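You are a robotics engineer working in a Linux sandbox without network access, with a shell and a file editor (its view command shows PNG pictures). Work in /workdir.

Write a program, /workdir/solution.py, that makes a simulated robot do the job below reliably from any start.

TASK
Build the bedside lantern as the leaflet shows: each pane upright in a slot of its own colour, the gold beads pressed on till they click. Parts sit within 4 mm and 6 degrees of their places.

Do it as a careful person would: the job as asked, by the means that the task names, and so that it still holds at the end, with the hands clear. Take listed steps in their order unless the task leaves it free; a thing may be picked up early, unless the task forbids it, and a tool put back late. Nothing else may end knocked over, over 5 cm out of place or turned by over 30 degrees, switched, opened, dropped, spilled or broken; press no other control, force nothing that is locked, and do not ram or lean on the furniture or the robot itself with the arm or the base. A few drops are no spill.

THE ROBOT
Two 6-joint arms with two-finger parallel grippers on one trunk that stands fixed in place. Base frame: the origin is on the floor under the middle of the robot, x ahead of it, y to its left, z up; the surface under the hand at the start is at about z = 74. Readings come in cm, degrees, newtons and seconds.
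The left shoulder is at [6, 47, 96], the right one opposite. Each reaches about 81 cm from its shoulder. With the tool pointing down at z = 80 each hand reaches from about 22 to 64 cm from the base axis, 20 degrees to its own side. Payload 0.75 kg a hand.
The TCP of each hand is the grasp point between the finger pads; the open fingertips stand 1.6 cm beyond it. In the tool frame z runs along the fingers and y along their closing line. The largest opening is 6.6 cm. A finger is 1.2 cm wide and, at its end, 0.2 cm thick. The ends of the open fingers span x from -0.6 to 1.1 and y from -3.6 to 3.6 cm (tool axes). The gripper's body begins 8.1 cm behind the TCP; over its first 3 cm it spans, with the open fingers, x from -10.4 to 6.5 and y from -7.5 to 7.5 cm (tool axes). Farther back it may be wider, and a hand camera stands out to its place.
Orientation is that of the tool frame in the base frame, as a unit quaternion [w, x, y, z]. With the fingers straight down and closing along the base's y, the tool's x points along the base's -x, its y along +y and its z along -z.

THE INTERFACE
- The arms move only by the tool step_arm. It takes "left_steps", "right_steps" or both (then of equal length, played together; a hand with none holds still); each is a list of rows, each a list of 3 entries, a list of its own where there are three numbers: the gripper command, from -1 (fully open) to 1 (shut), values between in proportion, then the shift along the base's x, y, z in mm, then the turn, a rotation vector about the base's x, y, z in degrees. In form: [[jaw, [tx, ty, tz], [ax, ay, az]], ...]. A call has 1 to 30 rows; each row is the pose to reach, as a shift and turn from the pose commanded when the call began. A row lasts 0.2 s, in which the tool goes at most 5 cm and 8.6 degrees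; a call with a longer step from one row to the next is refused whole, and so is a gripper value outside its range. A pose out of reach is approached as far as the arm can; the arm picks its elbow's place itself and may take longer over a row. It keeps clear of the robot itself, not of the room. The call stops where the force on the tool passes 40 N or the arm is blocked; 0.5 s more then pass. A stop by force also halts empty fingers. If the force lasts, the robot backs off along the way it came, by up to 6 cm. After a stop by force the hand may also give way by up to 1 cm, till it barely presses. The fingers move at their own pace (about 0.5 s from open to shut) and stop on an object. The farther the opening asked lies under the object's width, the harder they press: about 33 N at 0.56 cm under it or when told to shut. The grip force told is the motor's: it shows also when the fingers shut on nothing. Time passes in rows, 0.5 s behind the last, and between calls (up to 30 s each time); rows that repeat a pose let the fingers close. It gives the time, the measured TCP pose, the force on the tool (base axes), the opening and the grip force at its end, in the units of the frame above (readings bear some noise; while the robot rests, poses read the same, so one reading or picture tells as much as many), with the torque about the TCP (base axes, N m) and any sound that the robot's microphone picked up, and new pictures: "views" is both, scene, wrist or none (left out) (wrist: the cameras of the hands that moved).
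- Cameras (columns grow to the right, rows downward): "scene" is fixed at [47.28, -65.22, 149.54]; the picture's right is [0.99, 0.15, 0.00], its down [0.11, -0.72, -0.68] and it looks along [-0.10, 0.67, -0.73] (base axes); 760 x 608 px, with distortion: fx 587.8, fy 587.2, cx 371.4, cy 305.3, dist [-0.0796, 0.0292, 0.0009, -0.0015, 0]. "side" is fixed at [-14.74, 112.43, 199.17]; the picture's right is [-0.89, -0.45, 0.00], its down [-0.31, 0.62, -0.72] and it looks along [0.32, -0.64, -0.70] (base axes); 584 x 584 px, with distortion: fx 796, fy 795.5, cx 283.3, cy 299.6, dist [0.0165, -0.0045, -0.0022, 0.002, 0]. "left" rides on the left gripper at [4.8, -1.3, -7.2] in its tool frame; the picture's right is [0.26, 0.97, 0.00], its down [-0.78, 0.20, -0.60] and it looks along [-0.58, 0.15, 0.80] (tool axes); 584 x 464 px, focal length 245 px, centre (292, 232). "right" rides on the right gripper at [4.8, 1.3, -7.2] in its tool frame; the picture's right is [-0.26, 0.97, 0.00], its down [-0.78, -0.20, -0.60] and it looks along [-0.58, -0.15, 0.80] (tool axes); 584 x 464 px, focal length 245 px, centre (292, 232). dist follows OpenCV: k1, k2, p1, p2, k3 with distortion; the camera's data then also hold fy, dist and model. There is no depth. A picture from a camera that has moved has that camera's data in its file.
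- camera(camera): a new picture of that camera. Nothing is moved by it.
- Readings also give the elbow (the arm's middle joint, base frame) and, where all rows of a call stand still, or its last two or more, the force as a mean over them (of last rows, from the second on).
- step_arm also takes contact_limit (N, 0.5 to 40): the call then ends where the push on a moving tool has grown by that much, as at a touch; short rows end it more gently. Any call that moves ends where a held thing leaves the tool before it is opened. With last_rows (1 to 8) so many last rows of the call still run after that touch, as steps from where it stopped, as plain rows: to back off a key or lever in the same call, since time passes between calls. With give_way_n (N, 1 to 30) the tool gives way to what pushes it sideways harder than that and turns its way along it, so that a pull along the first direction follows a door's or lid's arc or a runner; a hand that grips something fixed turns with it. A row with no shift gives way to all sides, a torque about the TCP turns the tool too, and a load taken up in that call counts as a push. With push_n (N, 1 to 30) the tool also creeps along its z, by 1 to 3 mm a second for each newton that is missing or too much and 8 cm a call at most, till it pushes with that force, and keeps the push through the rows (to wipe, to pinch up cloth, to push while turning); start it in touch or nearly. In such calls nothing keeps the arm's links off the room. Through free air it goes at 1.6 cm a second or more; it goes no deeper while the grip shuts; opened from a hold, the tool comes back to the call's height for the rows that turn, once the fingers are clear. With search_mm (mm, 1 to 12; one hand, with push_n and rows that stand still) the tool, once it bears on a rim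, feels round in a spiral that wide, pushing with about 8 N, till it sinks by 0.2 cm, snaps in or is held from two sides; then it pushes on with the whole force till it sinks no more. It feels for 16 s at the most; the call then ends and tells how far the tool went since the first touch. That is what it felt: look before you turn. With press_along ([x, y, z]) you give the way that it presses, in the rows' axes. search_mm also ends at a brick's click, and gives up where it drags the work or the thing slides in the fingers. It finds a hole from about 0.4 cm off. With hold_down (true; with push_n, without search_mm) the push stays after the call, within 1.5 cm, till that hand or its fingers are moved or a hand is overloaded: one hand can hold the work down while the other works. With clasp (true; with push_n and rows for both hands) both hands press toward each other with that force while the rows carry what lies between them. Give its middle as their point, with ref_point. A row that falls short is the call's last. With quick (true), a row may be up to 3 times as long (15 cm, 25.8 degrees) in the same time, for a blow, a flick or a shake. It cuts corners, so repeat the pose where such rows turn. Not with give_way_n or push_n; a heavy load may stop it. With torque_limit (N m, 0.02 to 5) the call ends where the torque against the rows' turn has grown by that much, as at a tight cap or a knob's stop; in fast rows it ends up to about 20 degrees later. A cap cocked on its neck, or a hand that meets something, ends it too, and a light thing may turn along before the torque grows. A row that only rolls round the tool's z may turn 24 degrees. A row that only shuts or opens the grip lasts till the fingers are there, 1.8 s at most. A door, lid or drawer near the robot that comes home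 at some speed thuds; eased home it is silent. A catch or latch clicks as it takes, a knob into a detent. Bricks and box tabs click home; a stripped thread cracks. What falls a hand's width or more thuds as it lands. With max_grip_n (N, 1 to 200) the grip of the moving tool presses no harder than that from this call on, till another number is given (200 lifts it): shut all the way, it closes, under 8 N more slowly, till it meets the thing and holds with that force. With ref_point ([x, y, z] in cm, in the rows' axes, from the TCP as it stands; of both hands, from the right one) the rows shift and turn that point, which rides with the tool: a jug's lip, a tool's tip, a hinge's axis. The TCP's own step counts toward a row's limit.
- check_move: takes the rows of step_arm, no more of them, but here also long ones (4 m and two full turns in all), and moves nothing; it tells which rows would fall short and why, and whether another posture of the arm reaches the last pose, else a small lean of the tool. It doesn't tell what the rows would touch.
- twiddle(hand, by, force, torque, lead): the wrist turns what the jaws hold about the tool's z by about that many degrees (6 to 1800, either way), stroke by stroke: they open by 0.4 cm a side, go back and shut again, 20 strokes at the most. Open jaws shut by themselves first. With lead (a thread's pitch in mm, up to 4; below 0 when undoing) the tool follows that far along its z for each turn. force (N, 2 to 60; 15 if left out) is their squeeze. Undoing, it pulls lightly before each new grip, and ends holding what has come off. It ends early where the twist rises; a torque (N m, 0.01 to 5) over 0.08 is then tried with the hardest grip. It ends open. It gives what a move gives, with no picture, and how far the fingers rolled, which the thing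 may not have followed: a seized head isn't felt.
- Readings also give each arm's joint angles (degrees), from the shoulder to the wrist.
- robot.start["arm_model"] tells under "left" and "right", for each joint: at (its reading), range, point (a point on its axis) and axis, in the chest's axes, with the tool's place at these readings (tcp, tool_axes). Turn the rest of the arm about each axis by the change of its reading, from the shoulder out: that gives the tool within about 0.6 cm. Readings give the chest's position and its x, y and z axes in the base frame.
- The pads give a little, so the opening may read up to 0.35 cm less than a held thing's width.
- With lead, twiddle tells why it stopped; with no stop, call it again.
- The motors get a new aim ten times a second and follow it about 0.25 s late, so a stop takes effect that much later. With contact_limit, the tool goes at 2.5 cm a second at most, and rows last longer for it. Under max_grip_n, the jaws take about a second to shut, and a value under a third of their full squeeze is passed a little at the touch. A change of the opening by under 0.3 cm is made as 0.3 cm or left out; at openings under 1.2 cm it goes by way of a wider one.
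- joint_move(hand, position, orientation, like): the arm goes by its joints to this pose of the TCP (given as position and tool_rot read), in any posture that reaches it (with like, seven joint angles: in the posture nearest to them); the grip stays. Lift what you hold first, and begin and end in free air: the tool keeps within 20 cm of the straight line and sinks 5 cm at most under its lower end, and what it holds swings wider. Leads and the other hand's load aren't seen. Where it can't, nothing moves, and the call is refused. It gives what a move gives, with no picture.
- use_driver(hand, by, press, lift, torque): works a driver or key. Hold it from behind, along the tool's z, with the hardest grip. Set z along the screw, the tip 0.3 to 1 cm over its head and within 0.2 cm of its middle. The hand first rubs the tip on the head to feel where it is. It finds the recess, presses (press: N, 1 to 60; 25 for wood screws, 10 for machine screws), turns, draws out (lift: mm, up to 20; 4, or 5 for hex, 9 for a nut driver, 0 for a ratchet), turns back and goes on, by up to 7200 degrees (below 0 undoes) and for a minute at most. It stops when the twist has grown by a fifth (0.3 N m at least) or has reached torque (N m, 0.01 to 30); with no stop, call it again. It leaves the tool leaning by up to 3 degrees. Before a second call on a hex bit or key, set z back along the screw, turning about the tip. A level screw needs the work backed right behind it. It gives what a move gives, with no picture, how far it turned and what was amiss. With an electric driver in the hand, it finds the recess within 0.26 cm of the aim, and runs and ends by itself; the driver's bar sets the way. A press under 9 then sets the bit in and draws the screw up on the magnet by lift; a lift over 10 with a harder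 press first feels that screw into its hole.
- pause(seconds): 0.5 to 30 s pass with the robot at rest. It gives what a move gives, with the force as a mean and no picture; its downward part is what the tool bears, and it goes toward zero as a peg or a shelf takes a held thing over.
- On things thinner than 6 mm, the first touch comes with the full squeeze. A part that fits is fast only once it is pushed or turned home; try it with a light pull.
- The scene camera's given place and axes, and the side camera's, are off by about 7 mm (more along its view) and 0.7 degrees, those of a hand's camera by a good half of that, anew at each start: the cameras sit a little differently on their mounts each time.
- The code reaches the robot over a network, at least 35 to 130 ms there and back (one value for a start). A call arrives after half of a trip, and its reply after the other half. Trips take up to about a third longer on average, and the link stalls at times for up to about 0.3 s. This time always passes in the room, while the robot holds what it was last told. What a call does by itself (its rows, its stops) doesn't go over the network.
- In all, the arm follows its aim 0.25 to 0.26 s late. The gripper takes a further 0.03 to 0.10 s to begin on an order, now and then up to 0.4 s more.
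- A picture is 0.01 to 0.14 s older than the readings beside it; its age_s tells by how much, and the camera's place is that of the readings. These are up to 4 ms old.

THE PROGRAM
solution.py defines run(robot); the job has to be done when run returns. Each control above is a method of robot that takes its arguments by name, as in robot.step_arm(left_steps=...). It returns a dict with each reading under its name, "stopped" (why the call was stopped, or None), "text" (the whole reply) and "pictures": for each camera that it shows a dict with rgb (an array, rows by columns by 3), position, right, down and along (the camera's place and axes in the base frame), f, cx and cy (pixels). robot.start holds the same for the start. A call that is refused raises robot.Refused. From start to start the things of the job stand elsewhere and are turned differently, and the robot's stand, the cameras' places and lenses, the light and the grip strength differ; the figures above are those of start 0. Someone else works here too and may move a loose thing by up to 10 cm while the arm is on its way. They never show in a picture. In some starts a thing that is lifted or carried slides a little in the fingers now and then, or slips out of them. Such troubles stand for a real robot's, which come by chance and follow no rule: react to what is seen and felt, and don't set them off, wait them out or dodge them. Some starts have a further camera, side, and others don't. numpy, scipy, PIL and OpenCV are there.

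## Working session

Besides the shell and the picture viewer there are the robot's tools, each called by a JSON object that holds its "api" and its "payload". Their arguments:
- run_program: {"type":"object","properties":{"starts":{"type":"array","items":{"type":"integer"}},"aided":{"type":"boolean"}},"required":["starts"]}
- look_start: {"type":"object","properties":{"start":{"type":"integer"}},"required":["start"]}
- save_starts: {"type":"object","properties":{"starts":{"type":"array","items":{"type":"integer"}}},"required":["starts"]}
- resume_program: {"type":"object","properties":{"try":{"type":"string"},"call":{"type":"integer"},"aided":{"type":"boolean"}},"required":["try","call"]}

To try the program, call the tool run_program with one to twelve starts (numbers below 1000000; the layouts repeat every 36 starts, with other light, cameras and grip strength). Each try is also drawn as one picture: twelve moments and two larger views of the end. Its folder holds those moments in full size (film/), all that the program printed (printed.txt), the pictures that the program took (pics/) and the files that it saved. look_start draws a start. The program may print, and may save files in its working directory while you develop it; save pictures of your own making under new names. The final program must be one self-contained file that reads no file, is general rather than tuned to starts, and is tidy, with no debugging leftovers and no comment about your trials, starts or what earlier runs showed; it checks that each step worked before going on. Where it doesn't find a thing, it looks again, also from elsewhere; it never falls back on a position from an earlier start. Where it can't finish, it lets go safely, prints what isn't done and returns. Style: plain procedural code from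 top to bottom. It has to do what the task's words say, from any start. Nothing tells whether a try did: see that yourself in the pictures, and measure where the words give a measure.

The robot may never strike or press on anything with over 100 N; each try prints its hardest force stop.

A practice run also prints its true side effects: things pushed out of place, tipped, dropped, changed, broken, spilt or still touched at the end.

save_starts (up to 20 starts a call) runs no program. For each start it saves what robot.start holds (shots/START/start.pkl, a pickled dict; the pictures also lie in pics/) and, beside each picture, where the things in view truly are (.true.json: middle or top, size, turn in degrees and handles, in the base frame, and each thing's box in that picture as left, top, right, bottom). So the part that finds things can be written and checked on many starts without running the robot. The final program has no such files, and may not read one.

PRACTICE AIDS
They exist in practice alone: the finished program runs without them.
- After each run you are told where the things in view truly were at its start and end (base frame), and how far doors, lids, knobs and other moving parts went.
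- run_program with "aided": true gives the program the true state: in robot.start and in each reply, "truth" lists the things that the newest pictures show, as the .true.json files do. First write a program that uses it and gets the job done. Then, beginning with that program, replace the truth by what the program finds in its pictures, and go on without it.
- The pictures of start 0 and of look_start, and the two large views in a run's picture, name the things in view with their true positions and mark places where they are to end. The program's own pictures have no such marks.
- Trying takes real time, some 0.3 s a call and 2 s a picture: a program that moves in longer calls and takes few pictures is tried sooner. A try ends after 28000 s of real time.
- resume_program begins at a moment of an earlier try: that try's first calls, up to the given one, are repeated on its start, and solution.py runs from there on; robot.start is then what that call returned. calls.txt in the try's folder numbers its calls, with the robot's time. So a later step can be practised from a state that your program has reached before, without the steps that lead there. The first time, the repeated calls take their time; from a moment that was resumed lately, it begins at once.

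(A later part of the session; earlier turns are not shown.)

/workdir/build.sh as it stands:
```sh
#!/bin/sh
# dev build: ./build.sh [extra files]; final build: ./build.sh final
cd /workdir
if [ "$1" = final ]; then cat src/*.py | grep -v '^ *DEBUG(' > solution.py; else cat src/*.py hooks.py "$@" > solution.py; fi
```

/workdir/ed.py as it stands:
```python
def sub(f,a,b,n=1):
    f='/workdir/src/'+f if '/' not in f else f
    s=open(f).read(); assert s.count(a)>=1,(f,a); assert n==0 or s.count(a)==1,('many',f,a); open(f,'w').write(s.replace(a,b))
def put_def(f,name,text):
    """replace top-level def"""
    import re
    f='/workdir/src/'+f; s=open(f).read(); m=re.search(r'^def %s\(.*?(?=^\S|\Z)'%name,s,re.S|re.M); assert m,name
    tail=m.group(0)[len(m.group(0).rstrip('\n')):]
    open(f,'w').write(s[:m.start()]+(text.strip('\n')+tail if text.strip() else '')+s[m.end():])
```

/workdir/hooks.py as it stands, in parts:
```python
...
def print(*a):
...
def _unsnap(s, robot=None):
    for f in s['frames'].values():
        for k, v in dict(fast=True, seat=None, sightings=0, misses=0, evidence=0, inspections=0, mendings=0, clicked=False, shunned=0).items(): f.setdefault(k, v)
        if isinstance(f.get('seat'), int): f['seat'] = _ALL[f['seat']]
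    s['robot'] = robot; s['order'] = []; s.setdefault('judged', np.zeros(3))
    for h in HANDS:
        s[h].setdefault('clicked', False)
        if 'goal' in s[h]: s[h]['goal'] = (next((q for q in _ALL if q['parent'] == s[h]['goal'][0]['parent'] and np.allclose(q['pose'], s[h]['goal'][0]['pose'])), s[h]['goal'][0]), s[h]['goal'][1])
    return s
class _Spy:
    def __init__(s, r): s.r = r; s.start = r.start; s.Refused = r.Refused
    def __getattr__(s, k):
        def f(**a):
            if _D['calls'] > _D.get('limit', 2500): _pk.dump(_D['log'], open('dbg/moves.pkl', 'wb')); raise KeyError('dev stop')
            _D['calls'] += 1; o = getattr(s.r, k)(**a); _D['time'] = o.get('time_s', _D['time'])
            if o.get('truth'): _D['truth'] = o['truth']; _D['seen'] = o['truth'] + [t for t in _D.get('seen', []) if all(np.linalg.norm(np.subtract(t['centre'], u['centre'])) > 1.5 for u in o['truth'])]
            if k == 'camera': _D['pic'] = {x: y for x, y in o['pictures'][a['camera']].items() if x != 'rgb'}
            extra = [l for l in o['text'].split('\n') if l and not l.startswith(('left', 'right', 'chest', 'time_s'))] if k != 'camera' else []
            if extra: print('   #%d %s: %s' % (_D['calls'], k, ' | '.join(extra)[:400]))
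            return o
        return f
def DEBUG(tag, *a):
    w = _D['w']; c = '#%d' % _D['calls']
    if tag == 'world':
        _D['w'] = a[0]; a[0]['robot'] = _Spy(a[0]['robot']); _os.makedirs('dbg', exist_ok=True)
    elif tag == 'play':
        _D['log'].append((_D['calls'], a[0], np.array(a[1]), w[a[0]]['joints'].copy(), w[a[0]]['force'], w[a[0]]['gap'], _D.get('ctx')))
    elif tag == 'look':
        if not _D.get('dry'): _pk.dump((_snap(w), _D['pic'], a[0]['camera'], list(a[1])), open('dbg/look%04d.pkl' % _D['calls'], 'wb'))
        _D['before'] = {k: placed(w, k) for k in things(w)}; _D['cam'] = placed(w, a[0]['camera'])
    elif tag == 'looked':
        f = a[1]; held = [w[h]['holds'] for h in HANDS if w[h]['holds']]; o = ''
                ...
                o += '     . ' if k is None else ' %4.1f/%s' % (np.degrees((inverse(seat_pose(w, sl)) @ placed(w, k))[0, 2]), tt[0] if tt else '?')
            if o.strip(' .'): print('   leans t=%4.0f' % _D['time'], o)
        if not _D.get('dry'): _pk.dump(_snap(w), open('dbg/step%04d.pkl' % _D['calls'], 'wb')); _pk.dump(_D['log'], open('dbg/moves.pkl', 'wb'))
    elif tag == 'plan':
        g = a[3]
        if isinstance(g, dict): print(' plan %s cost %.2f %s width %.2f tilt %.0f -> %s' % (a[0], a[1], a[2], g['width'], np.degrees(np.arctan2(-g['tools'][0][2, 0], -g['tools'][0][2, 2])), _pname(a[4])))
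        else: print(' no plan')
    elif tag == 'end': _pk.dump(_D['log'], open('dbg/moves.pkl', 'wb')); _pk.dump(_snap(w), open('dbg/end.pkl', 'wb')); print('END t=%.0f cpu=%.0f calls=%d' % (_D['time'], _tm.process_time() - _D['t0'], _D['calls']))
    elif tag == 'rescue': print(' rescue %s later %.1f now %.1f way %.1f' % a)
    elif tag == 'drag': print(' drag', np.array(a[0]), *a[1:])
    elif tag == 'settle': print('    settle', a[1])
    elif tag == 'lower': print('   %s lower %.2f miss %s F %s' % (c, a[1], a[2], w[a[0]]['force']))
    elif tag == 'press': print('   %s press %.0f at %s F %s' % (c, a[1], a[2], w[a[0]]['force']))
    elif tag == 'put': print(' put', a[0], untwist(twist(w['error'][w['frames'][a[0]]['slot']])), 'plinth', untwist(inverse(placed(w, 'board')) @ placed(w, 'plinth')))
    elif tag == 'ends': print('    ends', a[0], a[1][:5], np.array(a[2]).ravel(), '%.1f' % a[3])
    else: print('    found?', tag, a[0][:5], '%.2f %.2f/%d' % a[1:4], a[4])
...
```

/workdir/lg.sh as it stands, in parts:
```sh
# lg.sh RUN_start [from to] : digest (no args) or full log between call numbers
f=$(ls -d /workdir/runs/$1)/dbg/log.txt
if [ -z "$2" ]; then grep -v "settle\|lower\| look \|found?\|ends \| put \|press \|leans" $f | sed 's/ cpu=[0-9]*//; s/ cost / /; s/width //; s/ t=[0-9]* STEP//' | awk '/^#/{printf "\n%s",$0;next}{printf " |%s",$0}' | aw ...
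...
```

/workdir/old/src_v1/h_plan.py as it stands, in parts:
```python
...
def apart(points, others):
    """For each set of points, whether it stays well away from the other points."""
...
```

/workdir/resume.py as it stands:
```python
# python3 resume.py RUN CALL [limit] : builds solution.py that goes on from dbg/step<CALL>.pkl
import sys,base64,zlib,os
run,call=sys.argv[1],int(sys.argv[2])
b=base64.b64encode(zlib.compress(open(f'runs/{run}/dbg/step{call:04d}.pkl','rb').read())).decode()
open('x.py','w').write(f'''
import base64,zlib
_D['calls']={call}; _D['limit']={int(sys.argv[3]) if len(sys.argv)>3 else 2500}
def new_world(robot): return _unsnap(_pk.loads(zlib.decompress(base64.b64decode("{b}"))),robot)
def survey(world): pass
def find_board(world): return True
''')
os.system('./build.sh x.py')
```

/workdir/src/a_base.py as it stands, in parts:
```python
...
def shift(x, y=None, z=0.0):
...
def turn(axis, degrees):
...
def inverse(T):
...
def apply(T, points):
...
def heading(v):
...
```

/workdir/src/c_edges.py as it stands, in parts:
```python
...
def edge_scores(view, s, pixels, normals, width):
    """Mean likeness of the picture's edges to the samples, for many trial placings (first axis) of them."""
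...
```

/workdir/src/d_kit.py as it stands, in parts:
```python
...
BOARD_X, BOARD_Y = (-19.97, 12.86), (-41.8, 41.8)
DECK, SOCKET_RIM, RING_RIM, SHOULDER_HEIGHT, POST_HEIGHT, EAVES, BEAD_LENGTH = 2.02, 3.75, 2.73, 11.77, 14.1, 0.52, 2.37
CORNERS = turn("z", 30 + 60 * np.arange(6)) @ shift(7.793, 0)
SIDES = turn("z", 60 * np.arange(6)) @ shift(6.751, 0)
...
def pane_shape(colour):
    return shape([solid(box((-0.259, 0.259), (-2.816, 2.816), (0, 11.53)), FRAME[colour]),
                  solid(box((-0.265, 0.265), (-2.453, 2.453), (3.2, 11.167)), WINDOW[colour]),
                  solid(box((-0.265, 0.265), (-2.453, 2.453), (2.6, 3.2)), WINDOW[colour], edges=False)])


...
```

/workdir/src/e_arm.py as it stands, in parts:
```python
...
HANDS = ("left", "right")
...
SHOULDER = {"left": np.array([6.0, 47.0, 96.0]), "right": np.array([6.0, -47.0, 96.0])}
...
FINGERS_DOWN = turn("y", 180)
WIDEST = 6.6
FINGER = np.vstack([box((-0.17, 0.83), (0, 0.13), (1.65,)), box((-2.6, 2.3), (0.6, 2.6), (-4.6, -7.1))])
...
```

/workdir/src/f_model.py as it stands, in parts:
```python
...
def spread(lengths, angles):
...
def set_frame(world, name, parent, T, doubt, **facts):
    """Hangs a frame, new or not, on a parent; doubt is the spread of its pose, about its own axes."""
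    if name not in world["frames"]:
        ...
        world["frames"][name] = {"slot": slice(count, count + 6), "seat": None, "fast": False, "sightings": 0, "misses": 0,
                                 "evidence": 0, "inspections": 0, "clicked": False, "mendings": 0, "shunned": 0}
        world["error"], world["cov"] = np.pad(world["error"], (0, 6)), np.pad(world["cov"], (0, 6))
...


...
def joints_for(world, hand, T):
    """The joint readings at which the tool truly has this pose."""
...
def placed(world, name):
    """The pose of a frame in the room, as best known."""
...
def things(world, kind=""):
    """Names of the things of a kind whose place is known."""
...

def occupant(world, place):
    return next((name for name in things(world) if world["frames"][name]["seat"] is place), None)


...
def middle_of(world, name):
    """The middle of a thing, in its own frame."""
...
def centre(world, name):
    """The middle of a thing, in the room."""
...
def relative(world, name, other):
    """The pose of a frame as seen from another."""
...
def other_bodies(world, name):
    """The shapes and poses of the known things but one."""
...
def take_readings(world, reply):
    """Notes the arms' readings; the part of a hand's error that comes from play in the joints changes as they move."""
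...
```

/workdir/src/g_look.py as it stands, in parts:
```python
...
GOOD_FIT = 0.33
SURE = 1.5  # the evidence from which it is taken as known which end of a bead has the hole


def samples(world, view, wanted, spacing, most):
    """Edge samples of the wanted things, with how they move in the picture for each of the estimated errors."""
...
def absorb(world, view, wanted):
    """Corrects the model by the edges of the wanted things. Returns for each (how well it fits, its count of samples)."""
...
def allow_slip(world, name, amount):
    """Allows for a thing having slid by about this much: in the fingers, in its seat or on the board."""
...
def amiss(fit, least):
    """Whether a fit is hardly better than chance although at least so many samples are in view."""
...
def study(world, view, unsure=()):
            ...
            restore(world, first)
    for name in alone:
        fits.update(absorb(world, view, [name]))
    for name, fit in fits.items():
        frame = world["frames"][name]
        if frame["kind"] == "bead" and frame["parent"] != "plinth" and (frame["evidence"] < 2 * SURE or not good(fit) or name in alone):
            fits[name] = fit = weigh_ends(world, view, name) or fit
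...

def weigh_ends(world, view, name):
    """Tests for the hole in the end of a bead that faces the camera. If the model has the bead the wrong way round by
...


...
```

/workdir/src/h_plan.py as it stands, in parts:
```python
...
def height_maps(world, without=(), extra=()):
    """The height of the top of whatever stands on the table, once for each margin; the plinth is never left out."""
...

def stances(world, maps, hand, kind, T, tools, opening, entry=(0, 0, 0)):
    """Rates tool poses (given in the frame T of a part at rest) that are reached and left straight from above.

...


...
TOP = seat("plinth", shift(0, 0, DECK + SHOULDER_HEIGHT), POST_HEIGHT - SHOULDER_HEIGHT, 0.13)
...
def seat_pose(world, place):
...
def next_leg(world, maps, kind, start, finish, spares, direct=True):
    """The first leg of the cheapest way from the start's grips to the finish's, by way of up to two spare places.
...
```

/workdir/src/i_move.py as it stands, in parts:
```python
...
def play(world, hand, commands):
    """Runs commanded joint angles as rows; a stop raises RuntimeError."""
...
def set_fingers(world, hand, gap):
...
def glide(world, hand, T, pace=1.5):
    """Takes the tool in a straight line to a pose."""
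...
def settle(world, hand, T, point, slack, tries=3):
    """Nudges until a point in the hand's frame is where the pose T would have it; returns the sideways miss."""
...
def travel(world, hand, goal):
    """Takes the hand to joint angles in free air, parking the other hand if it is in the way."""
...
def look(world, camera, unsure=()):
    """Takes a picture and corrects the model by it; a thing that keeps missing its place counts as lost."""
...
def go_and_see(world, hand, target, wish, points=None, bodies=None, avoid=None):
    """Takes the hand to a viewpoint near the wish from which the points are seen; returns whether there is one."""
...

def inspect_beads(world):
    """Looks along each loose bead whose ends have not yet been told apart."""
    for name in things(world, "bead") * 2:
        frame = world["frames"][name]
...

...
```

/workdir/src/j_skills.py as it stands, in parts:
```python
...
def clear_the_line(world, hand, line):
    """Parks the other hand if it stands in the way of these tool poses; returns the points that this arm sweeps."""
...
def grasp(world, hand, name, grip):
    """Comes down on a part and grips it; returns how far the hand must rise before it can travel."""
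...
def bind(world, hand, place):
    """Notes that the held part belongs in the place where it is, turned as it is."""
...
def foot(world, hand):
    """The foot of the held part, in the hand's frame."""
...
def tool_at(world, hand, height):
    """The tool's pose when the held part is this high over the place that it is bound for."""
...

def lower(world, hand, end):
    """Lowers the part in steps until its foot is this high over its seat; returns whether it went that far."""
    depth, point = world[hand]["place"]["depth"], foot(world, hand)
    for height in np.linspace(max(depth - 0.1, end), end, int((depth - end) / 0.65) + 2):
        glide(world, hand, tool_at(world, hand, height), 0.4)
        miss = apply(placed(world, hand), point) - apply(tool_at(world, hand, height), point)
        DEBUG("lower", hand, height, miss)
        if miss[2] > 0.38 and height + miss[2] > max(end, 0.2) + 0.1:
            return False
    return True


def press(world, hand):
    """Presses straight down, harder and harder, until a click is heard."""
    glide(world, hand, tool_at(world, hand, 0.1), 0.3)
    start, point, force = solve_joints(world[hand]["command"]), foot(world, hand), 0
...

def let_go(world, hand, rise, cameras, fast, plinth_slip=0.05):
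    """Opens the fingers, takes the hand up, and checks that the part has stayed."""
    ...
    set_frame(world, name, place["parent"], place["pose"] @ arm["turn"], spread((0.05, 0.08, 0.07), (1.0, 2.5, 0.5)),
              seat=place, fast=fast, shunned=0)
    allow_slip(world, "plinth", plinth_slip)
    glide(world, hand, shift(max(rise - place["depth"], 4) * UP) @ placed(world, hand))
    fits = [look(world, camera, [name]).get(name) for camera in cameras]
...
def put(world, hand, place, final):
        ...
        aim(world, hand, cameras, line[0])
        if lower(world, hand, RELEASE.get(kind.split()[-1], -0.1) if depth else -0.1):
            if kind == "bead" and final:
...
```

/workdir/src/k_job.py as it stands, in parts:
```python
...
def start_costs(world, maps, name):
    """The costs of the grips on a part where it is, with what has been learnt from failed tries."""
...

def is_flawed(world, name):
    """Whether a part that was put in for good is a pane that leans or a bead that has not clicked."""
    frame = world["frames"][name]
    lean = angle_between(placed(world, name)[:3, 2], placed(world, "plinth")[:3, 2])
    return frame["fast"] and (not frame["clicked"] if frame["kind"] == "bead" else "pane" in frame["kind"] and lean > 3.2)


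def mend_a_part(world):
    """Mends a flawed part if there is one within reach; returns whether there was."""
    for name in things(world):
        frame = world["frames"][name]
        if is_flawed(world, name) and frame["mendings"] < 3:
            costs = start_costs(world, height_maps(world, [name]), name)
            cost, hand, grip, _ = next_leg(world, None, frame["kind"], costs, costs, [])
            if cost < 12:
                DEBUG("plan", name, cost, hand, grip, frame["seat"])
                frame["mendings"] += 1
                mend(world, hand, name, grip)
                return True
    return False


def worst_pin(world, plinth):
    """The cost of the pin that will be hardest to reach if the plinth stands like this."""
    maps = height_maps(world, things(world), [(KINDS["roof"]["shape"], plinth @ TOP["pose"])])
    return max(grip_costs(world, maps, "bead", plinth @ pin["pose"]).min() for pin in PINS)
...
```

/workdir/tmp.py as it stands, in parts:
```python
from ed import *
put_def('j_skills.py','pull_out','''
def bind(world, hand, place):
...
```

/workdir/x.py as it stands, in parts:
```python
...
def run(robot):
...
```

```bash
cd /workdir && cat > e1.py <<'EOF'
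from ed import *
sub('hooks.py'.join(['/workdir/','']),"if l and not l.startswith(('left', 'right', 'chest', 'time_s'))]","if l and not l.startswith(('left', 'right', 'chest', 'time_s')) and 'stops so far' not in l]")
sub('/workdir/hooks.py',"clicked=False, shunned=0)","clicked=False, shunned=0, tipped=0, checked=False)")
sub('/workdir/hooks.py',"    elif tag == 'rescue':","    elif tag == 'tipped': print('  %s TIPPED' % c, *a)\n    elif tag == 'stroke': print(' stroke', *a)\n    elif tag == 'inspect': print(' inspect', *a)\n    elif tag == 'rescue':")
sub('f_model.py','''"evidence": 0, "inspections": 0, "clicked": False, "mendings": 0, "shunned": 0}''',
 '''"evidence": 0, "inspections": 0, "tipped": 0, "checked": False, "clicked": False,
                                 "mendings": 0, "shunned": 0}''')
sub('f_model.py','''def occupant(world, place):''','''def slotted_panes(world):
    return [name for name in things(world, "pane") if world["frames"][name]["parent"] == "plinth"]


def occupant(world, place):''')
sub('g_look.py','''SURE = 1.5  # the evidence from which it is taken as known which end of a bead has the hole
''','''SURE = 1.5  # the evidence from which it is taken as known which end of a bead has the hole
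TIPPED = 4.8  # the lean at which a pane that has lost its balance comes to rest in its slot
''')
sub('g_look.py','''    for name in alone:
        fits.update(absorb(world, view, [name]))
''','''    for name in alone:
        fits.update(absorb(world, view, [name]))
    for name in slotted_panes(world):
        fits.update(weigh_leans(world, view, name))
''')
sub('g_look.py','''def weigh_ends(world, view, name):''','''def weigh_leans(world, view, name):
    """Tests whether a pane in a slot is upright or has tipped to either side. If the picture shows clearly that the
    model has it wrong, corrects the model and returns the new fits."""
    frame, s = world["frames"][name], samples(world, view, [name], 3.0, 200)
    axis = frame["slot"].start + 4
    telling = [] if s is None else np.flatnonzero(np.abs(s["across"][:, axis]) * TIPPED > 2.5)
    if len(telling) < 20:
        return {}
    s = {key: v[telling] for key, v in s.items()}
    turns = TIPPED * np.array([-1, 0, 1]) + np.degrees(relative(world, "plinth", name)[0, 2])
    scores = edge_scores(view, s, s["pixel"] + turns[:, None, None] * s["slope"][:, :, axis], s["normal"], 1.5)
    if scores.max() < max(0.3, 3 * np.median(scores)):
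        return {}
    DEBUG(*(("tipped", name, view["camera"], len(telling), scores) if frame["tipped"] != scores.argmax() - 1 else ("",)))
    frame.update(tipped=scores.argmax() - 1, checked=True)
    if abs(turns[scores.argmax()]) < TIPPED / 2:
        return {}
    set_frame(world, name, "plinth", relative(world, name, "plinth") @ turn("y", turns[scores.argmax()]), spread(0.06, 0.7))
    return absorb(world, view, [name])


def weigh_ends(world, view, name):''')
sub('/workdir/hooks.py',"    if tag == 'world':","    if tag == '': pass\n    elif tag == 'world':")
put_def('i_move.py','inspect_beads','''
def look_along(world, name, axis, elevation, distance):
    """Inspects a thing along an axis from either end, with the two hands by turns; returns its fit."""
    frame, middle = world["frames"][name], centre(world, name)
    hand = sorted(HANDS, key=lambda hand: np.linalg.norm(SHOULDER[hand] - middle))[frame["inspections"] % 2]
    frame["inspections"] += 1
    points = apply(placed(world, name), np.outer([0.5, 1, 1.9], middle_of(world, name)))
    DEBUG("inspect", name, hand)
    if go_and_see(world, hand, middle, (heading(axis) + np.array([0, 180]), elevation, distance, 0), points, other_bodies(world, name)):
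        return look(world, hand).get(name)
    return None


def inspect_beads(world):
    """Looks along each loose bead whose ends have not yet been told apart."""
    for name in things(world, "bead") * 2:
        frame, axis = world["frames"][name], placed(world, name)[:3, 2]
        if frame["known"] and frame["parent"] == "board" and frame["evidence"] < SURE and frame["inspections"] < 3:
            look_along(world, name, axis, 32 if abs(axis[2]) < 0.5 else 72, 19)


def inspect_panes(world):
    """Looks along each pane in a slot that has not been seen clearly since the last touch on the lantern."""
    for name in slotted_panes(world) * 3 if occupant(world, TOP) is None else []:
        frame = world["frames"][name]
        if frame["known"] and not frame["checked"] and frame["inspections"] < 3:
            fit = look_along(world, name, placed(world, name)[:3, 1], 62 - 10 * frame["inspections"], 24)
            if amiss(fit, 30) and not frame["checked"]:
                print(f"The {frame['kind']} is no longer in its slot.")
                frame["known"] = False
''')
sub('h_plan.py','''def stances(world, maps''','''def stroke_set(directions):
    """Tool poses in an upright pane's frame in which the shut fingers just touch it near its top from the side of +x.

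    The directions are the azimuths, tilts and rolls of the tool.
    """
    azimuth, tilt, roll = np.reshape(np.meshgrid(*directions), (3, -1))
    tools = shift(0, 0, PANE_HEIGHT - 1.1) @ turn("z", azimuth) @ turn("y", -tilt) @ FINGERS_DOWN @ turn("z", roll) @ shift(-0.3, 0, -1.65)
    ends = np.linspace(FINGER[:4, None], FINGER[None, 4:], 50).reshape(-1, 3)
    points = apply(tools, np.vstack([ends, ends * (1, -1, 1)]))
    return shift(0.26 - np.where(points[..., 2] < PANE_HEIGHT, points[..., 0], np.inf).min(1), 0) @ tools


STROKES = stroke_set([np.arange(0, 360, 20), (5, 20, 35, 50), (0, 45, -45, 90, -90, 180)])


def stances(world, maps''')
sub('d_kit.py','''DECK, SOCKET_RIM, RING_RIM, SHOULDER_HEIGHT, POST_HEIGHT, EAVES, BEAD_LENGTH = 2.02, 3.75, 2.73, 11.77, 14.1, 0.52, 2.37
''','''DECK, SOCKET_RIM, RING_RIM = 2.02, 3.75, 2.73
PANE_HEIGHT, SHOULDER_HEIGHT, POST_HEIGHT, EAVES, BEAD_LENGTH = 11.53, 11.77, 14.1, 0.52, 2.37
''')
sub('d_kit.py','(0, 11.53)','(0, PANE_HEIGHT)')
put_def('j_skills.py','lower','''
def lower(world, hand, end):
    """Lowers the part in short steps until its foot is this high over its seat or it stalls; returns whether it is in."""
    point, stalls = foot(world, hand), 0

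    def foot_height():
        return (apply(placed(world, hand), point) - apply(tool_at(world, hand, 0), point))[2]

    height = foot_height()
    while height > end + 0.1 and stalls < 2:
        glide(world, hand, tool_at(world, hand, max(height - 0.35, end)), 0.3)
        stalls, height = stalls + (height - foot_height() < 0.1), foot_height()
        DEBUG("lower", hand, height, stalls)
    return height < end + 0.4
''')
sub('j_skills.py','''RELEASE.get(kind.split()[-1], -0.1) if depth else -0.1''','''RELEASE.get(kind.split()[-1], -0.07) if depth else -0.07''')
sub('j_skills.py','''def let_go(world''','''def note_touch(world):
    """After a touch on the lantern, its panes have to be seen anew."""
    for name in slotted_panes(world):
        world["frames"][name].update(checked=False, inspections=0)


def let_go(world''')
sub('j_skills.py','''              seat=place, fast=fast, shunned=0)
    allow_slip(world, "plinth", plinth_slip)
''','''              seat=place, fast=fast, shunned=0, tipped=0)
    allow_slip(world, "plinth", plinth_slip)
    if place["parent"] == "plinth":
        note_touch(world)
''')
put_def('j_skills.py','mend','''
def press_again(world, hand, name, grip):
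    """Takes hold of a bead on its pin and presses it once more."""
    place = world["frames"][name]["seat"]
    rise = grasp(world, hand, name, grip)
    bind(world, hand, place)
    try:
        press(world, hand)
    finally:
        let_go(world, hand, rise, [hand], True)


def right_pane(world, name):
    """Pushes a pane that has tipped slowly back upright with the shut fingers; returns whether they can reach it."""
    frame, maps, aside = world["frames"][name], height_maps(world, [name]), 1.7
    side = frame["tipped"] * (inverse(seat_pose(world, frame["seat"])) @ placed(world, name))[0, 0]
    upright = frame["seat"]["pose"] @ turn("z", 0 if side > 0 else 180)
    rated = np.array([[stances(world, maps, hand, frame["kind"], placed(world, "plinth") @ upright @ shift(x, 0), STROKES, 0.1)
                       for x in (0, aside)] for hand in HANDS])
    costs = rated[:, :, 0].mean(1) + (np.maximum(STROKES[:, 0, 2], 0) / 0.4) ** 2
    arm, k = np.unravel_index(costs.argmin(), costs.shape)
    DEBUG("stroke", name, side, costs.min(), HANDS[arm], STROKES[k, :3, 2])
    if costs.min() > 12:
        return False
    hand, rise = HANDS[arm], max(rated[arm, :, 1, k].max(), 5.0)

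    def tool(x, z):
        return placed(world, "plinth") @ upright @ shift(x, 0, z) @ STROKES[k]

    clear_the_line(world, hand, tool(aside, np.linspace(0, rise, 4)))
    set_fingers(world, hand, 0.1)
    travel(world, hand, joints_for(world, hand, tool(aside, rise)))
    for height in (3.0, 0.0):
        glide(world, hand, tool(aside, height))
        look(world, hand)
    touch = tool(0.1 - 0.1 * min(frame["mendings"], 3), 0)
    glide(world, hand, touch, 0.12)
    settle(world, hand, touch, np.array([0.3, 0, 1.65]), 0.15)
    take_readings(world, world["robot"].pause(seconds=1.0))
    glide(world, hand, tool(0.9, 0), 0.2)
    glide(world, hand, tool(0.9, rise))
    note_touch(world)
    look(world, hand)
    return True
''')
put_def('k_job.py','is_flawed','''
def is_flawed(world, name):
    """Whether a part in the lantern is a pane that has tipped or a bead that has not clicked."""
    frame = world["frames"][name]
    return frame["parent"] == "plinth" and (frame["tipped"] != 0 or frame["kind"] == "bead" and not frame["clicked"])
''')
put_def('k_job.py','mend_a_part','''
def mend_a_part(world):
    """Mends a flawed part if there is one within reach; returns whether there was."""
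    for name in [name for name in things(world) if is_flawed(world, name)]:
        frame = world["frames"][name]
        frame["mendings"] += 1
        if frame["kind"] != "bead":
            if frame["mendings"] <= 4 and occupant(world, TOP) is None and right_pane(world, name):
                return True
        elif frame["mendings"] <= 3:
            costs = start_costs(world, height_maps(world, [name]), name)
            cost, hand, grip, _ = next_leg(world, None, "bead", costs, costs, [])
            if cost < 12:
                DEBUG("plan", name, cost, hand, grip, frame["seat"])
                press_again(world, hand, name, grip)
                return True
    return False
''')
sub('g_look.py','''    frame.update(tipped=scores.argmax() - 1, checked=True)
''','''    frame.update(tipped=scores.argmax() - 1, checked=True, mendings=frame["mendings"] * (scores.argmax() != 1))
''')
sub('k_job.py','''    inspect_beads(world)
''','''    inspect_beads(world)
    inspect_panes(world)
''')
sub('/workdir/hooks.py',"print('   %s lower %.2f miss %s F %s' % (c, a[1], a[2], w[a[0]]['force']))","print('   %s lower %.2f stalls %s F %s' % (c, a[1], a[2], w[a[0]]['force']))")
EOF
python3 e1.py && export OMP_NUM_THREADS=1 OPENBLAS_NUM_THREADS=1 && ./build.sh && cat lib.py | head -30; ls runs/021_start38/dbg | grep step | tr '\n' ' '; sh lg.sh 021_start38 | grep -E "leans|STEP" | tail -32 | cut -c1-110
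```

```text
import pickle,glob,sys,time,json,os
for _f in sorted(glob.glob('/workdir/src/*.py')): exec(compile(open(_f).read(),_f,'exec'))
np.set_printoptions(linewidth=200,suppress=True,precision=2)
class Still:
    def __init__(s,start): s.start=start
def start_of(n):
    d=pickle.load(open(f'/workdir/shots/{n}/start.pkl','rb'))
    d['truth']=max((json.load(open(f))['things'] for f in glob.glob(f'/workdir/shots/{n}/pics/*.true.json')),key=len); return d
def mkview(p,c): v=prepare(p); v['camera']=c+' camera'; return v
def overlay(world,view,scale=1,wanted=None):
    im=cv2.resize(np.clip(255*(view['rgb']/255)**.8,0,255).astype(np.uint8)[...,::-1],None,fx=scale,fy=scale,interpolation=cv2.INTER_CUBIC).copy()
    s=samples(world,view,wanted or things(world),3,400)
    if s is not None:
        o,l=edge_candidates(view,s,2); w=(l*np.exp(-.5*(o/.9)**2)).sum(1)
        for i,(p,n) in enumerate(zip(s['pixel'],s['normal'])):
            t=np.array([n[1],-n[0]])*.7
            cv2.line(im,tuple((((p-t+.5)*scale-.5)*16).astype(int)),tuple((((p+t+.5)*scale-.5)*16).astype(int)),(0,255,0) if w[i]>.15 else (255,0,255),1,cv2.LINE_AA,4)
    return im[::-1,::-1].copy() if view['camera'][0] in 'lr' else im
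def grid(ims,cols,out='/workdir/v/a.png'):
    H=max(i.shape[0] for i in ims);W=max(i.shape[1] for i in ims)
    ims=[np.pad(i,((0,H-i.shape[0]),(0,W-i.shape[1]),(0,0))) for i in ims]
    while len(ims)%cols: ims.append(ims[0]*0)
    cv2.imwrite(out,np.vstack([np.hstack(ims[i:i+cols]) for i in range(0,len(ims),cols)]))
def true_board(tr):
    posts=[t for t in tr if t['name']=='lantern post']; panes=[t for t in tr if 'pane' in t['name']]
    A=np.vstack([POST_STANDS[:,:2,3],PANE_STANDS[:,:2,3]])[[0,1,2,3,4,5,8,7,6,10,9,11]]
    Bp=np.array([t['centre'][:2] for t in posts+panes])
    a0,b0=A.mean(0),Bp.mean(0); H=(A-a0).T@(Bp-b0); yaw=np.degrees(np.arctan2(H[0,1]-H[1,0],H[0,0]+H[1,1]))
    return shift(b0[0],b0[1],74.6)@turn('z',yaw)@shift(-a0[0],-a0[1])
def fs(f): return ' '.join('%s:%.2f/%d'%(k.replace(' ',''),*v) for k,v in sorted(f.items()))
step0045.pkl step0078.pkl step0113.pkl step0153.pkl step0202.pkl step0237.pkl step0270.pkl step0301.pkl step0329.pkl step0360.pkl step0394.pkl step0427.pkl step0459.pkl step0489.pkl step0535.pkl step0549.pkl step0578.pkl step0610.pkl step0650.pkl step0688.pkl step0713.pkl step0749.pkl step0788.pkl step0811.pkl step0848.pkl step0884.pkl 
```

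```bash
cd /workdir && export OMP_NUM_THREADS=1 OPENBLAS_NUM_THREADS=1 && cat lg.sh; ls runs | tail -5; python3 resume.py 021_start38 535 620; python3 -c "
from lib import *
print(STROKES.shape, STROKES[:,0,3].min(), STROKES[:,0,3].max())"; ls runs/021_start38
```

```text
# lg.sh RUN_start [from to] : digest (no args) or full log between call numbers
f=$(ls -d /workdir/runs/$1)/dbg/log.txt
if [ -z "$2" ]; then grep -v "settle\|lower\| look \|found?\|ends \| put \|press \|leans" $f | sed 's/ cpu=[0-9]*//; s/ cost / /; s/width //; s/ t=[0-9]* STEP//' | awk '/^#/{printf "\n%s",$0;next}{printf " |%s",$0}' | awk '{k=$0; gsub(/[#0-9.]/,"",k)} k==p{c++;next} {if(c)print "  (x" c ")"; c=0; p=k; print} END{if(c)print "  (x" c ")"}' | cut -c1-${W:-260} | tail -${N:-45}
else awk -v a=$2 -v b=$3 '{if(match($0,/#[0-9]+/))n=substr($0,RSTART+1,RLENGTH-1)+0} n>=a&&n<=b' $f | cut -c1-${W:-200}; fi
027_start41
028_start41
029_start41
030_start41
031_start41
(432, 4, 4) 0.797696675384317 4.399867957751383
calls.txt
dbg
film
film.png
pics
printed.txt
solution.py
```

{"api": "resume_program", "payload": {"try": "021_start38", "call": 535, "aided": true}}

```text
start 38: the program crashed; ended at 983 s after 86 calls; force stops 0; side effects: none; picture: runs/032_start38/film.png
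truly, at the start (base frame, cm): lantern plinth middle [56.4, 4.6, 76.5], turned -91.0 degrees; electric candle middle [66.0, -10.8, 78.0], turned -85.0 degrees; lantern post middle [43.1, -10.2, 81.7], turned -91.0 degrees; lantern post middle [43.0, -14.6, 81.7], turned -91.0 degrees; lantern post middle [42.9, -19.0, 81.7], turned -91.0 degrees; lantern post middle [42.8, -23.4, 81.7], turned -91.0 degrees; lantern post middle [42.7, -27.8, 81.7], turned -91.0 degrees; lantern post middle [42.7, -32.2, 81.7], turned -91.0 degrees; green pane middle [47.3, 40.8, 80.4], turned -91.0 degrees; blue pane middle [47.1, 31.8, 80.4], turned -91.0 degrees; orange pane middle [47.0, 22.8, 80.4], turned -91.0 degrees; green pane middle [62.1, 31.5, 80.4], turned -91.0 degrees; blue pane middle [62.0, 22.5, 80.4], turned -91.0 degrees; orange pane middle [62.3, 40.5, 80.4], turned -91.0 degrees; lantern roof middle [59.6, -31.8, 77.4], turned -118.0 degrees; gold bead middle [34.4, 2.9, 74.8], turned -151.0 degrees
truly, at the end (base frame, cm): lantern plinth middle [56.3, 4.4, 76.5], turned -91.0 degrees; electric candle middle [56.3, 4.4, 80.0], turned -85.0 degrees; lantern post middle [63.0, 0.4, 83.7], turned 10.0 degrees; lantern post middle [63.1, 8.2, 83.7], turned -58.0 degrees; lantern post middle [49.6, 8.4, 83.7], turned 33.0 degrees; lantern post middle [56.3, -3.4, 83.7], turned 11.0 degrees; lantern post middle [42.7, -27.8, 81.7], turned -91.0 degrees; lantern post middle [56.5, 12.2, 83.7], turned -34.0 degrees; green pane middle [53.2, 10.0, 82.4], turned 29.0 degrees; blue pane middle [50.1, 4.5, 82.4], turned -91.0 degrees; orange pane middle [52.8, -1.4, 82.4], turned 149.0 degrees; green pane middle [59.3, -1.1, 82.4], turned -151.0 degrees; blue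 pane middle [63.1, 4.3, 82.4], turned -92.0 degrees; orange pane middle [59.9, 10.2, 82.4], turned -31.0 degrees; lantern roof middle [59.6, -31.8, 77.4], turned -118.0 degrees; gold bead middle [34.4, 2.9, 74.8], turned -151.0 degrees
Traceback (most recent call last):
  File "solution.py", line 1993, in run
    build(world)
    ~~~~~^^^^^^^
  File "solution.py", line 1976, in build
    moved = attempt(world, advance)
  File "solution.py", line 1965, in attempt
    return action(world, *arguments)
  File "solution.py", line 1916, in advance
    if draw_plinth_nearer(world) or mend_a_part(world):
                                    ~~~~~~~~~~~^^^^^^^
  File "solution.py", line 1837, in mend_a_part
    if frame["mendings"] <= 4 and occupant(world, TOP) is None and right_pane(world, name):
                                                                   ~~~~~~~~~~^^^^^^^^^^^^^
  File "solution.py", line 1726, in right_pane
    look(world, hand)
    ~~~~^^^^^^^^^^^^^
  File "solution.py", line 1329, in look
    view = take_picture(world, camera)
  File "solution.py", line 1316, in take_picture
    view = prepare(world["robot"].camera(camera=camera)["pictures"][camera])
                   ~~~~~~~~~~~~~~~~~~~~~^^^^^^^^^^^^^^^
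  File "solution.py", line 2031, in f
    if _D['calls'] > _D.get('limit', 2500): _pk.dump(_D['log'], open('dbg/moves.pkl', 'wb')); raise KeyError('dev stop')
                                                                                              ^^^^^^^^^^^^^^^^^^^^^^^^^^
KeyError: 'dev stop'
```

```bash
cd /workdir && W=170 sh lg.sh 032_start38 535 630 | grep -v "found?"
```

```text
#535 t=0 cpu=1 STEP post socket3
   leans t=   0  -0.2/?  0.5/? -4.4/?  5.0/?  0.1/? -4.8/?
  #536 TIPPED pane 1 scene camera 47 [0.64 0.05 0.04]
  #536 TIPPED pane 2 scene camera 31 [0.56 0.14 0.01]
  #536 TIPPED pane 4 scene camera 34 [0.78 0.04 0.02]
  #536 look scene n21 mean 0.60
 inspect pane 5 left
  #539 look left  n16 mean 0.60 LOW post 2 0.14/59 LOW plinth 0.36/93
 stroke pane 1 0.9959171931039571 0.012466340133784686 left [-0.44  0.37 -0.82]
  #543 look left  n16 mean 0.61
  #545 look left  n13 mean 0.63 LOW pane 5 0.26/26
    settle [0.02 0.09 0.12]
  #550 look left  n17 mean 0.57 LOW pane 1 0.09/29 LOW plinth 0.37/85
#550 t=857 cpu=1 STEP post socket3
   leans t= 857   0.0/0  0.5/0 -5.1/5  5.2/5 -0.1/0 -5.1/5
  #551 TIPPED pane 1 scene camera 48 [0.07 0.06 0.41]
  #551 look scene n21 mean 0.59
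 stroke pane 1 -0.9965994361831483 2.196117059466336 right [ 0.38  0.66 -0.64]
  #557 look right n15 mean 0.54 LOW post 3 0.35/67 LOW pane 0 0.35/148 LOW board 0.33/122
  #559 look right n13 mean 0.55 LOW board 0.31/123
    settle [-0.08  0.03 -0.08]
  #564 look right n7 mean 0.63
#564 t=883 cpu=2 STEP post socket3
   leans t= 883  -0.1/0  0.5/0 -5.0/5 -4.9/5  0.1/0 -5.0/5
  #565 TIPPED pane 1 scene camera 55 [0.36 0.04 0.03]
  #565 look scene n22 mean 0.54 LOW bead 2 0.33/14 LOW bead 4 0.04/15
 stroke pane 1 0.9964952226696498 0.025987014013091503 left [-0.44  0.37 -0.82]
  #571 look left  n16 mean 0.63
  #573 look left  n13 mean 0.62 LOW pane 5 0.13/20
    settle [ 0.05  0.13 -0.02]
  #578 look left  n17 mean 0.61
#578 t=910 cpu=3 STEP post socket3
   leans t= 910  -0.0/0  0.4/0 -5.1/5  5.0/5 -0.1/0 -5.3/5
  #579 look scene n21 mean 0.57
 stroke pane 1 0.9962055298657212 0.025996854555479905 left [-0.44  0.37 -0.82]
  #583 look left  n15 mean 0.63
  #585 look left  n13 mean 0.63 LOW pane 5 0.20/22
    settle [-0.01  0.14 -0.01]
  #590 look left  n17 mean 0.56 LOW pane 1 0.10/32
#590 t=930 cpu=4 STEP post socket3
   leans t= 930  -0.0/0  0.5/0 -5.2/5  5.1/5 -0.2/0 -5.4/5
  #591 TIPPED pane 1 scene camera 48 [0.07 0.07 0.4 ]
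  #591 look scene n21 mean 0.57 LOW bead 0 0.38/20
 stroke pane 2 -0.9964712429727117 2.2061332925744184 left [ 0.57  0.   -0.82]
  #595 look left  n17 mean 0.61 LOW plinth 0.34/27
  #597 look left  n16 mean 0.63
    settle [-0.08  0.04 -0.1 ]
  #602 look left  n14 mean 0.63
#602 t=950 cpu=5 STEP post socket3
   leans t= 950   0.1/0  0.3/0 -5.0/5 -4.8/5 -0.1/0 -5.4/5
  #603 look scene n22 mean 0.57
 stroke pane 2 -0.9965045963094952 2.212792383350774 left [ 0.57  0.   -0.82]
  #607 look left  n17 mean 0.60 LOW plinth 0.29/27
  #609 look left  n16 mean 0.63
    settle [ 0.06 -0.11 -0.11]
  #614 look left  n14 mean 0.65
#614 t=969 cpu=5 STEP post socket3
   leans t= 969   0.1/0  0.3/0 -5.0/4 -4.8/5 -0.1/0 -5.5/5
  #615 look scene n22 mean 0.57
 inspect pane 2 left
  #618 look left  n16 mean 0.61
 stroke pane 2 -0.9977656348547563 2.210209158842323 left [ 0.57  0.   -0.82]
```

```bash
cd /workdir && cat > e2.py <<'EOF'
from ed import *
put_def('h_plan.py','stroke_set','''
def straddle_set(skews, tilts, offsets):
    """Tool poses in an upright pane's frame with a fingertip on either side of its top. For each come two openings:
    one that is clear of the pane if it has tipped, and one that leaves it only a little play."""
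    skew, tilt, offset = np.reshape(np.meshgrid(skews, tilts, offsets), (3, -1))
    tools = shift(0, offset, PANE_HEIGHT - 1.0) @ turn("z", skew - 90) @ turn("y", -tilt) @ FINGERS_DOWN @ shift(-0.3, 0, -1.65)
    flank = np.linspace(FINGER[:4, None], FINGER[None, 4:], 50).reshape(-1, 3)
    first, second = apply(tools, flank), apply(tools, flank * (1, -1, 1))
    near = np.where(first[..., 2] < PANE_HEIGHT, first[..., 0], np.inf).min(1)
    far = np.where(second[..., 2] < PANE_HEIGHT, second[..., 0], -np.inf).max(1)
    tools, gaps = shift(-(near + far) / 2, 0) @ tools, (np.array([[3.3], [0.85]]) + far - near) / tools[:, 0, 1]
    usable = gaps[0] < WIDEST
    return np.vstack([tools[usable], turn("z", 180) @ tools[usable]]), *np.tile(gaps[:, usable], 2)
''')
sub('h_plan.py','''STROKES = stroke_set([np.arange(0, 360, 20), (5, 20, 35, 50), (0, 45, -45, 90, -90, 180)])''',
'''STRADDLES = straddle_set(np.arange(-48, 49, 12), (-45, -30, -15, 0, 15, 30, 40, 50), (-1.3, 0, 1.3))''')
put_def('j_skills.py','right_pane','''
def right_pane(world, name):
    """Stands a tipped pane up by narrowing the fingers round its top; returns whether they can reach it."""
    frame, maps, (tools, wide, narrow) = world["frames"][name], height_maps(world, [name]), STRADDLES
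    rated = np.array([[stances(world, maps, hand, frame["kind"], seat_pose(world, frame["seat"]), tools, gaps)
                       for gaps in (wide, narrow)] for hand in HANDS])
    costs = rated[:, :, 0].mean(1) + 0.4 * narrow
    arm, k = np.unravel_index(costs.argmin(), costs.shape)
    DEBUG("stroke", name, costs.min(), HANDS[arm], tools[k, :3, 2], wide[k], narrow[k])
    if costs.min() > 12:
        return False
    hand, rise = HANDS[arm], max(rated[arm, :, 1, k].max(), 5.0)

    def tool(height):
        return seat_pose(world, frame["seat"]) @ shift(0, 0, height) @ tools[k]

    clear_the_line(world, hand, tool(np.linspace(0, rise, 4)))
    set_fingers(world, hand, wide[k])
    travel(world, hand, joints_for(world, hand, tool(rise)))
    for height in (3.0, 0.0):
        glide(world, hand, tool(height))
        look(world, hand)
    settle(world, hand, tool(0), np.array([0.3, 0, 1.65]), 0.1)
    set_fingers(world, hand, narrow[k])
    take_readings(world, world["robot"].pause(seconds=1.5))
    set_fingers(world, hand, wide[k])
    glide(world, hand, tool(rise))
    note_touch(world)
    look(world, hand)
    return True
''')
EOF
python3 e2.py && export OMP_NUM_THREADS=1 OPENBLAS_NUM_THREADS=1 && python3 resume.py 021_start38 535 600 && python3 -c "
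from lib import *
t,w,n=STRADDLES
print(t.shape); 
for k in range(0,len(t)//2,9): print(t[k,:3,2],t[k,:3,1],t[k,:3,3],w[k].round(2),n[k].round(2))"
```

```text
(360, 4, 4)
[ 0.42  0.57 -0.71] [ 0.81 -0.59  0.  ] [-0.06 -2.42 11.48] 6.48 3.45
[-0.    0.71 -0.71] [1. 0. 0.] [ 0.   -2.68 11.48] 3.3 0.85
[-0.42  0.57 -0.71] [0.81 0.59 0.  ] [ 0.06 -2.42 11.48] 6.48 3.45
[ 0.1   0.49 -0.87] [ 0.98 -0.21  0.  ] [-0.16 -2.36 11.81] 3.7 1.2
[-0.2   0.46 -0.87] [0.91 0.41 0.  ] [ 0.23 -2.29 11.81] 4.49 1.81
[ 0.11  0.24 -0.97] [ 0.91 -0.41  0.  ] [-0.19 -1.95 12.05] 4.28 1.6
[-0.05  0.25 -0.97] [0.98 0.21 0.  ] [ 0.13 -2.   12.05] 3.63 1.13
[-0. -0. -1.] [ 0.67 -0.74  0.  ] [-0.19 -1.5  12.18] 6.49 2.83
[-0. -0. -1.] [ 0.98 -0.21  0.  ] [-0.07 -1.59 12.18] 3.59 1.08
[ 0. -0. -1.] [0.91 0.41 0.  ] [ 0.11 -1.57 12.18] 4.13 1.45
[-0.19 -0.17 -0.97] [ 0.67 -0.74  0.  ] [-0.08 -1.21 12.2 ] 6.54 2.88
[-0.05 -0.25 -0.97] [ 0.98 -0.21  0.  ] [ 0.01 -1.17 12.2 ] 3.6 1.1
[ 0.11 -0.24 -0.97] [0.91 0.41 0.  ] [ 0.02 -1.17 12.2 ] 4.18 1.5
[-0.29 -0.4  -0.87] [ 0.81 -0.59  0.  ] [ 0.04 -0.84 12.11] 5.4 2.37
[ 0.   -0.5  -0.87] [1. 0. 0.] [-0.   -0.73 12.11] 3.3 0.85
[ 0.29 -0.4  -0.87] [0.81 0.59 0.  ] [-0.04 -0.84 12.11] 5.4 2.37
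[-0.13 -0.63 -0.77] [ 0.98 -0.21  0.  ] [ 0.08 -0.49 11.99] 3.72 1.22
[ 0.26 -0.59 -0.77] [0.91 0.41 0.  ] [-0.06 -0.54 11.99] 4.54 1.86
[-0.31 -0.7  -0.64] [ 0.91 -0.41  0.  ] [ 0.01 -0.32 11.82] 4.81 2.13
[ 0.16 -0.75 -0.64] [0.98 0.21 0.  ] [-0.07 -0.25 11.82] 3.82 1.32
```

{"api": "resume_program", "payload": {"try": "021_start38", "call": 535, "aided": true}}

```text
start 38: the program crashed; ended at 934 s after 66 calls; force stops 0; side effects: none; picture: runs/033_start38/film.png
truly, at the start (base frame, cm): lantern plinth middle [56.4, 4.6, 76.5], turned -91.0 degrees; electric candle middle [66.0, -10.8, 78.0], turned -85.0 degrees; lantern post middle [43.1, -10.2, 81.7], turned -91.0 degrees; lantern post middle [43.0, -14.6, 81.7], turned -91.0 degrees; lantern post middle [42.9, -19.0, 81.7], turned -91.0 degrees; lantern post middle [42.8, -23.4, 81.7], turned -91.0 degrees; lantern post middle [42.7, -27.8, 81.7], turned -91.0 degrees; lantern post middle [42.7, -32.2, 81.7], turned -91.0 degrees; green pane middle [47.3, 40.8, 80.4], turned -91.0 degrees; blue pane middle [47.1, 31.8, 80.4], turned -91.0 degrees; orange pane middle [47.0, 22.8, 80.4], turned -91.0 degrees; green pane middle [62.1, 31.5, 80.4], turned -91.0 degrees; blue pane middle [62.0, 22.5, 80.4], turned -91.0 degrees; orange pane middle [62.3, 40.5, 80.4], turned -91.0 degrees; lantern roof middle [59.6, -31.8, 77.4], turned -118.0 degrees; gold bead middle [34.4, 2.9, 74.8], turned -151.0 degrees
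truly, at the end (base frame, cm): lantern plinth middle [56.3, 4.4, 76.5], turned -91.0 degrees; electric candle middle [56.3, 4.4, 80.0], turned -85.0 degrees; lantern post middle [63.0, 0.4, 83.7], turned 10.0 degrees; lantern post middle [63.1, 8.2, 83.7], turned -58.0 degrees; lantern post middle [49.6, 8.4, 83.7], turned 33.0 degrees; lantern post middle [56.3, -3.4, 83.7], turned 11.0 degrees; lantern post middle [42.7, -27.8, 81.7], turned -91.0 degrees; lantern post middle [56.5, 12.2, 83.7], turned -34.0 degrees; green pane middle [53.3, 9.9, 82.4], turned 29.0 degrees; blue pane middle [49.5, 4.5, 82.4], turned -91.0 degrees; orange pane middle [52.8, -1.4, 82.4], turned 149.0 degrees; green pane middle [59.3, -1.1, 82.4], turned -151.0 degrees; blue pane middle [63.1, 4.3, 82.4], turned -92.0 degrees; orange pane middle [59.9, 10.2, 82.4], turned -31.0 degrees; lantern roof middle [59.6, -31.8, 77.4], turned -118.0 degrees; gold bead middle [34.4, 2.9, 74.8], turned -151.0 degrees
Traceback (most recent call last):
  File "solution.py", line 1992, in run
    build(world)
    ~~~~~^^^^^^^
  File "solution.py", line 1975, in build
    moved = attempt(world, advance)
  File "solution.py", line 1964, in attempt
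    return action(world, *arguments)
  File "solution.py", line 1913, in advance
    inspect_panes(world)
    ~~~~~~~~~~~~~^^^^^^^
  File "solution.py", line 1439, in inspect_panes
    fit = look_along(world, name, placed(world, name)[:3, 1], 62 - 10 * frame["inspections"], 24)
  File "solution.py", line 1421, in look_along
    if go_and_see(world, hand, middle, (heading(axis) + np.array([0, 180]), elevation, distance, 0), points, other_bodies(world, name)):
       ~~~~~~~~~~^^^^^^^^^^^^^^^^^^^^^^^^^^^^^^^^^^^^^^^^^^^^^^^^^^^^^^^^^^^^^^^^^^^^^^^^^^^^^^^^^^^^^^^^^^^^^^^^^^^^^^^^^^^^^^^^^^^^^^
  File "solution.py", line 1367, in go_and_see
    set_fingers(world, hand, WIDEST)
    ~~~~~~~~~~~^^^^^^^^^^^^^^^^^^^^^
  File "solution.py", line 1258, in set_fingers
    play(world, hand, [solve_joints(world[hand]["command"])] * 2)
    ~~~~^^^^^^^^^^^^^^^^^^^^^^^^^^^^^^^^^^^^^^^^^^^^^^^^^^^^^^^^^
  File "solution.py", line 1222, in play
    reply = world["robot"].step_arm(**{hand + "_steps": rows})
  File "solution.py", line 2030, in f
    if _D['calls'] > _D.get('limit', 2500): _pk.dump(_D['log'], open('dbg/moves.pkl', 'wb')); raise KeyError('dev stop')
                                                                                              ^^^^^^^^^^^^^^^^^^^^^^^^^^
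KeyError: 'dev stop'
```

```bash
cd /workdir && W=150 sh lg.sh 033_start38 535 630 | grep -v "found?\| look " ; python3 - <<'EOF'
from ed import *
sub('/workdir/hooks.py',"raise KeyError('dev stop')","raise _Stop()")
sub('/workdir/hooks.py',"class _Spy:","class _Stop(Exception): pass\nif 'run' in globals():\n    _run = run\n    def run(robot):\n        try: _run(robot)\n        except _Stop: print('END by dev stop')\nclass _Spy:")
EOF
```

```text
#535 t=0 cpu=0 STEP post socket3
   leans t=   0  -0.2/?  0.5/? -4.4/?  5.0/?  0.1/? -4.8/?
  #536 TIPPED pane 1 scene camera 47 [0.65 0.05 0.04]
  #536 TIPPED pane 2 scene camera 31 [0.57 0.14 0.01]
  #536 TIPPED pane 4 scene camera 34 [0.77 0.04 0.02]
 inspect pane 5 left
 stroke pane 1 0.9811033054934384 right [-0.16 -0.75 -0.64] 3.8243079640656523 1.319573506646331
    settle [ 0.1  -0.14 -0.16]
    settle [-0.04  0.07  0.14]
#553 t=860 cpu=1 STEP post socket3
   leans t= 860  -0.1/0  0.5/0 -4.9/5  5.1/5  0.0/0 -4.9/5
 stroke pane 1 0.9873798986325777 right [-0.16 -0.75 -0.64] 3.8243079640656523 1.319573506646331
    settle [0.   0.13 0.01]
    settle [0.05 0.09 0.16]
    settle [0.05 0.09 0.18]
    settle [-0.12 -0.07 -0.04]
#568 t=879 cpu=1 STEP post socket3
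   leans t= 879  -0.1/0  0.5/0 -4.9/5  5.1/5  0.1/0 -4.9/5
 stroke pane 1 0.9900143893208284 right [-0.16 -0.75 -0.64] 3.8243079640656523 1.319573506646331
    settle [ 0.06  0.1  -0.02]
    settle [0.09 0.   0.5 ]
    settle [ 0.01 -0.09 -0.16]
#582 t=897 cpu=2 STEP post socket3
   leans t= 897  -0.1/0  0.4/0 -4.9/5  5.1/1  0.1/0 -5.0/5
 inspect pane 1 left
  #585 TIPPED pane 1 left camera 44 [0.08 0.44 0.06]
 stroke pane 2 2.2092750932711955 left [ 0.   -0.77 -0.64] 3.3 0.85
    settle [0.08 0.06 0.02]
    settle [0.01 0.08 0.19]
#599 t=930 cpu=3 STEP post socket3
   leans t= 930  -0.0/0  0.4/0 -5.0/5 -1.1/1 -0.0/0 -5.1/5
 inspect pane 5 left
```

```bash
cd /workdir && cat > spy.py <<'EOF'
def _tell(w,tag):
    o=w['robot'].r.camera(camera='scene')
    print('     TRUE',tag,' '.join('%s%s t%s'%(x['name'][0],x['centre'],x.get('tilt')) for x in sorted(o['truth'],key=lambda x:x['centre']) if 'pane' in x['name'] and x['centre'][2]!=80.4 and x['centre'][0]<60))
_sf=set_fingers
def set_fingers(w,h,g):
    _sf(w,h,g); _tell(w,'gap %.2f/%.2f'%(g,w[h]['gap']))
    if g<2:
        for k in range(2): w['robot'].r.pause(seconds=.5); _tell(w,'  later')
        w['robot'].r.camera(camera=h)
EOF
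export OMP_NUM_THREADS=1 OPENBLAS_NUM_THREADS=1; python3 resume.py 021_start38 535 600; ./build.sh x.py spy.py
```

```text
(no output)
```

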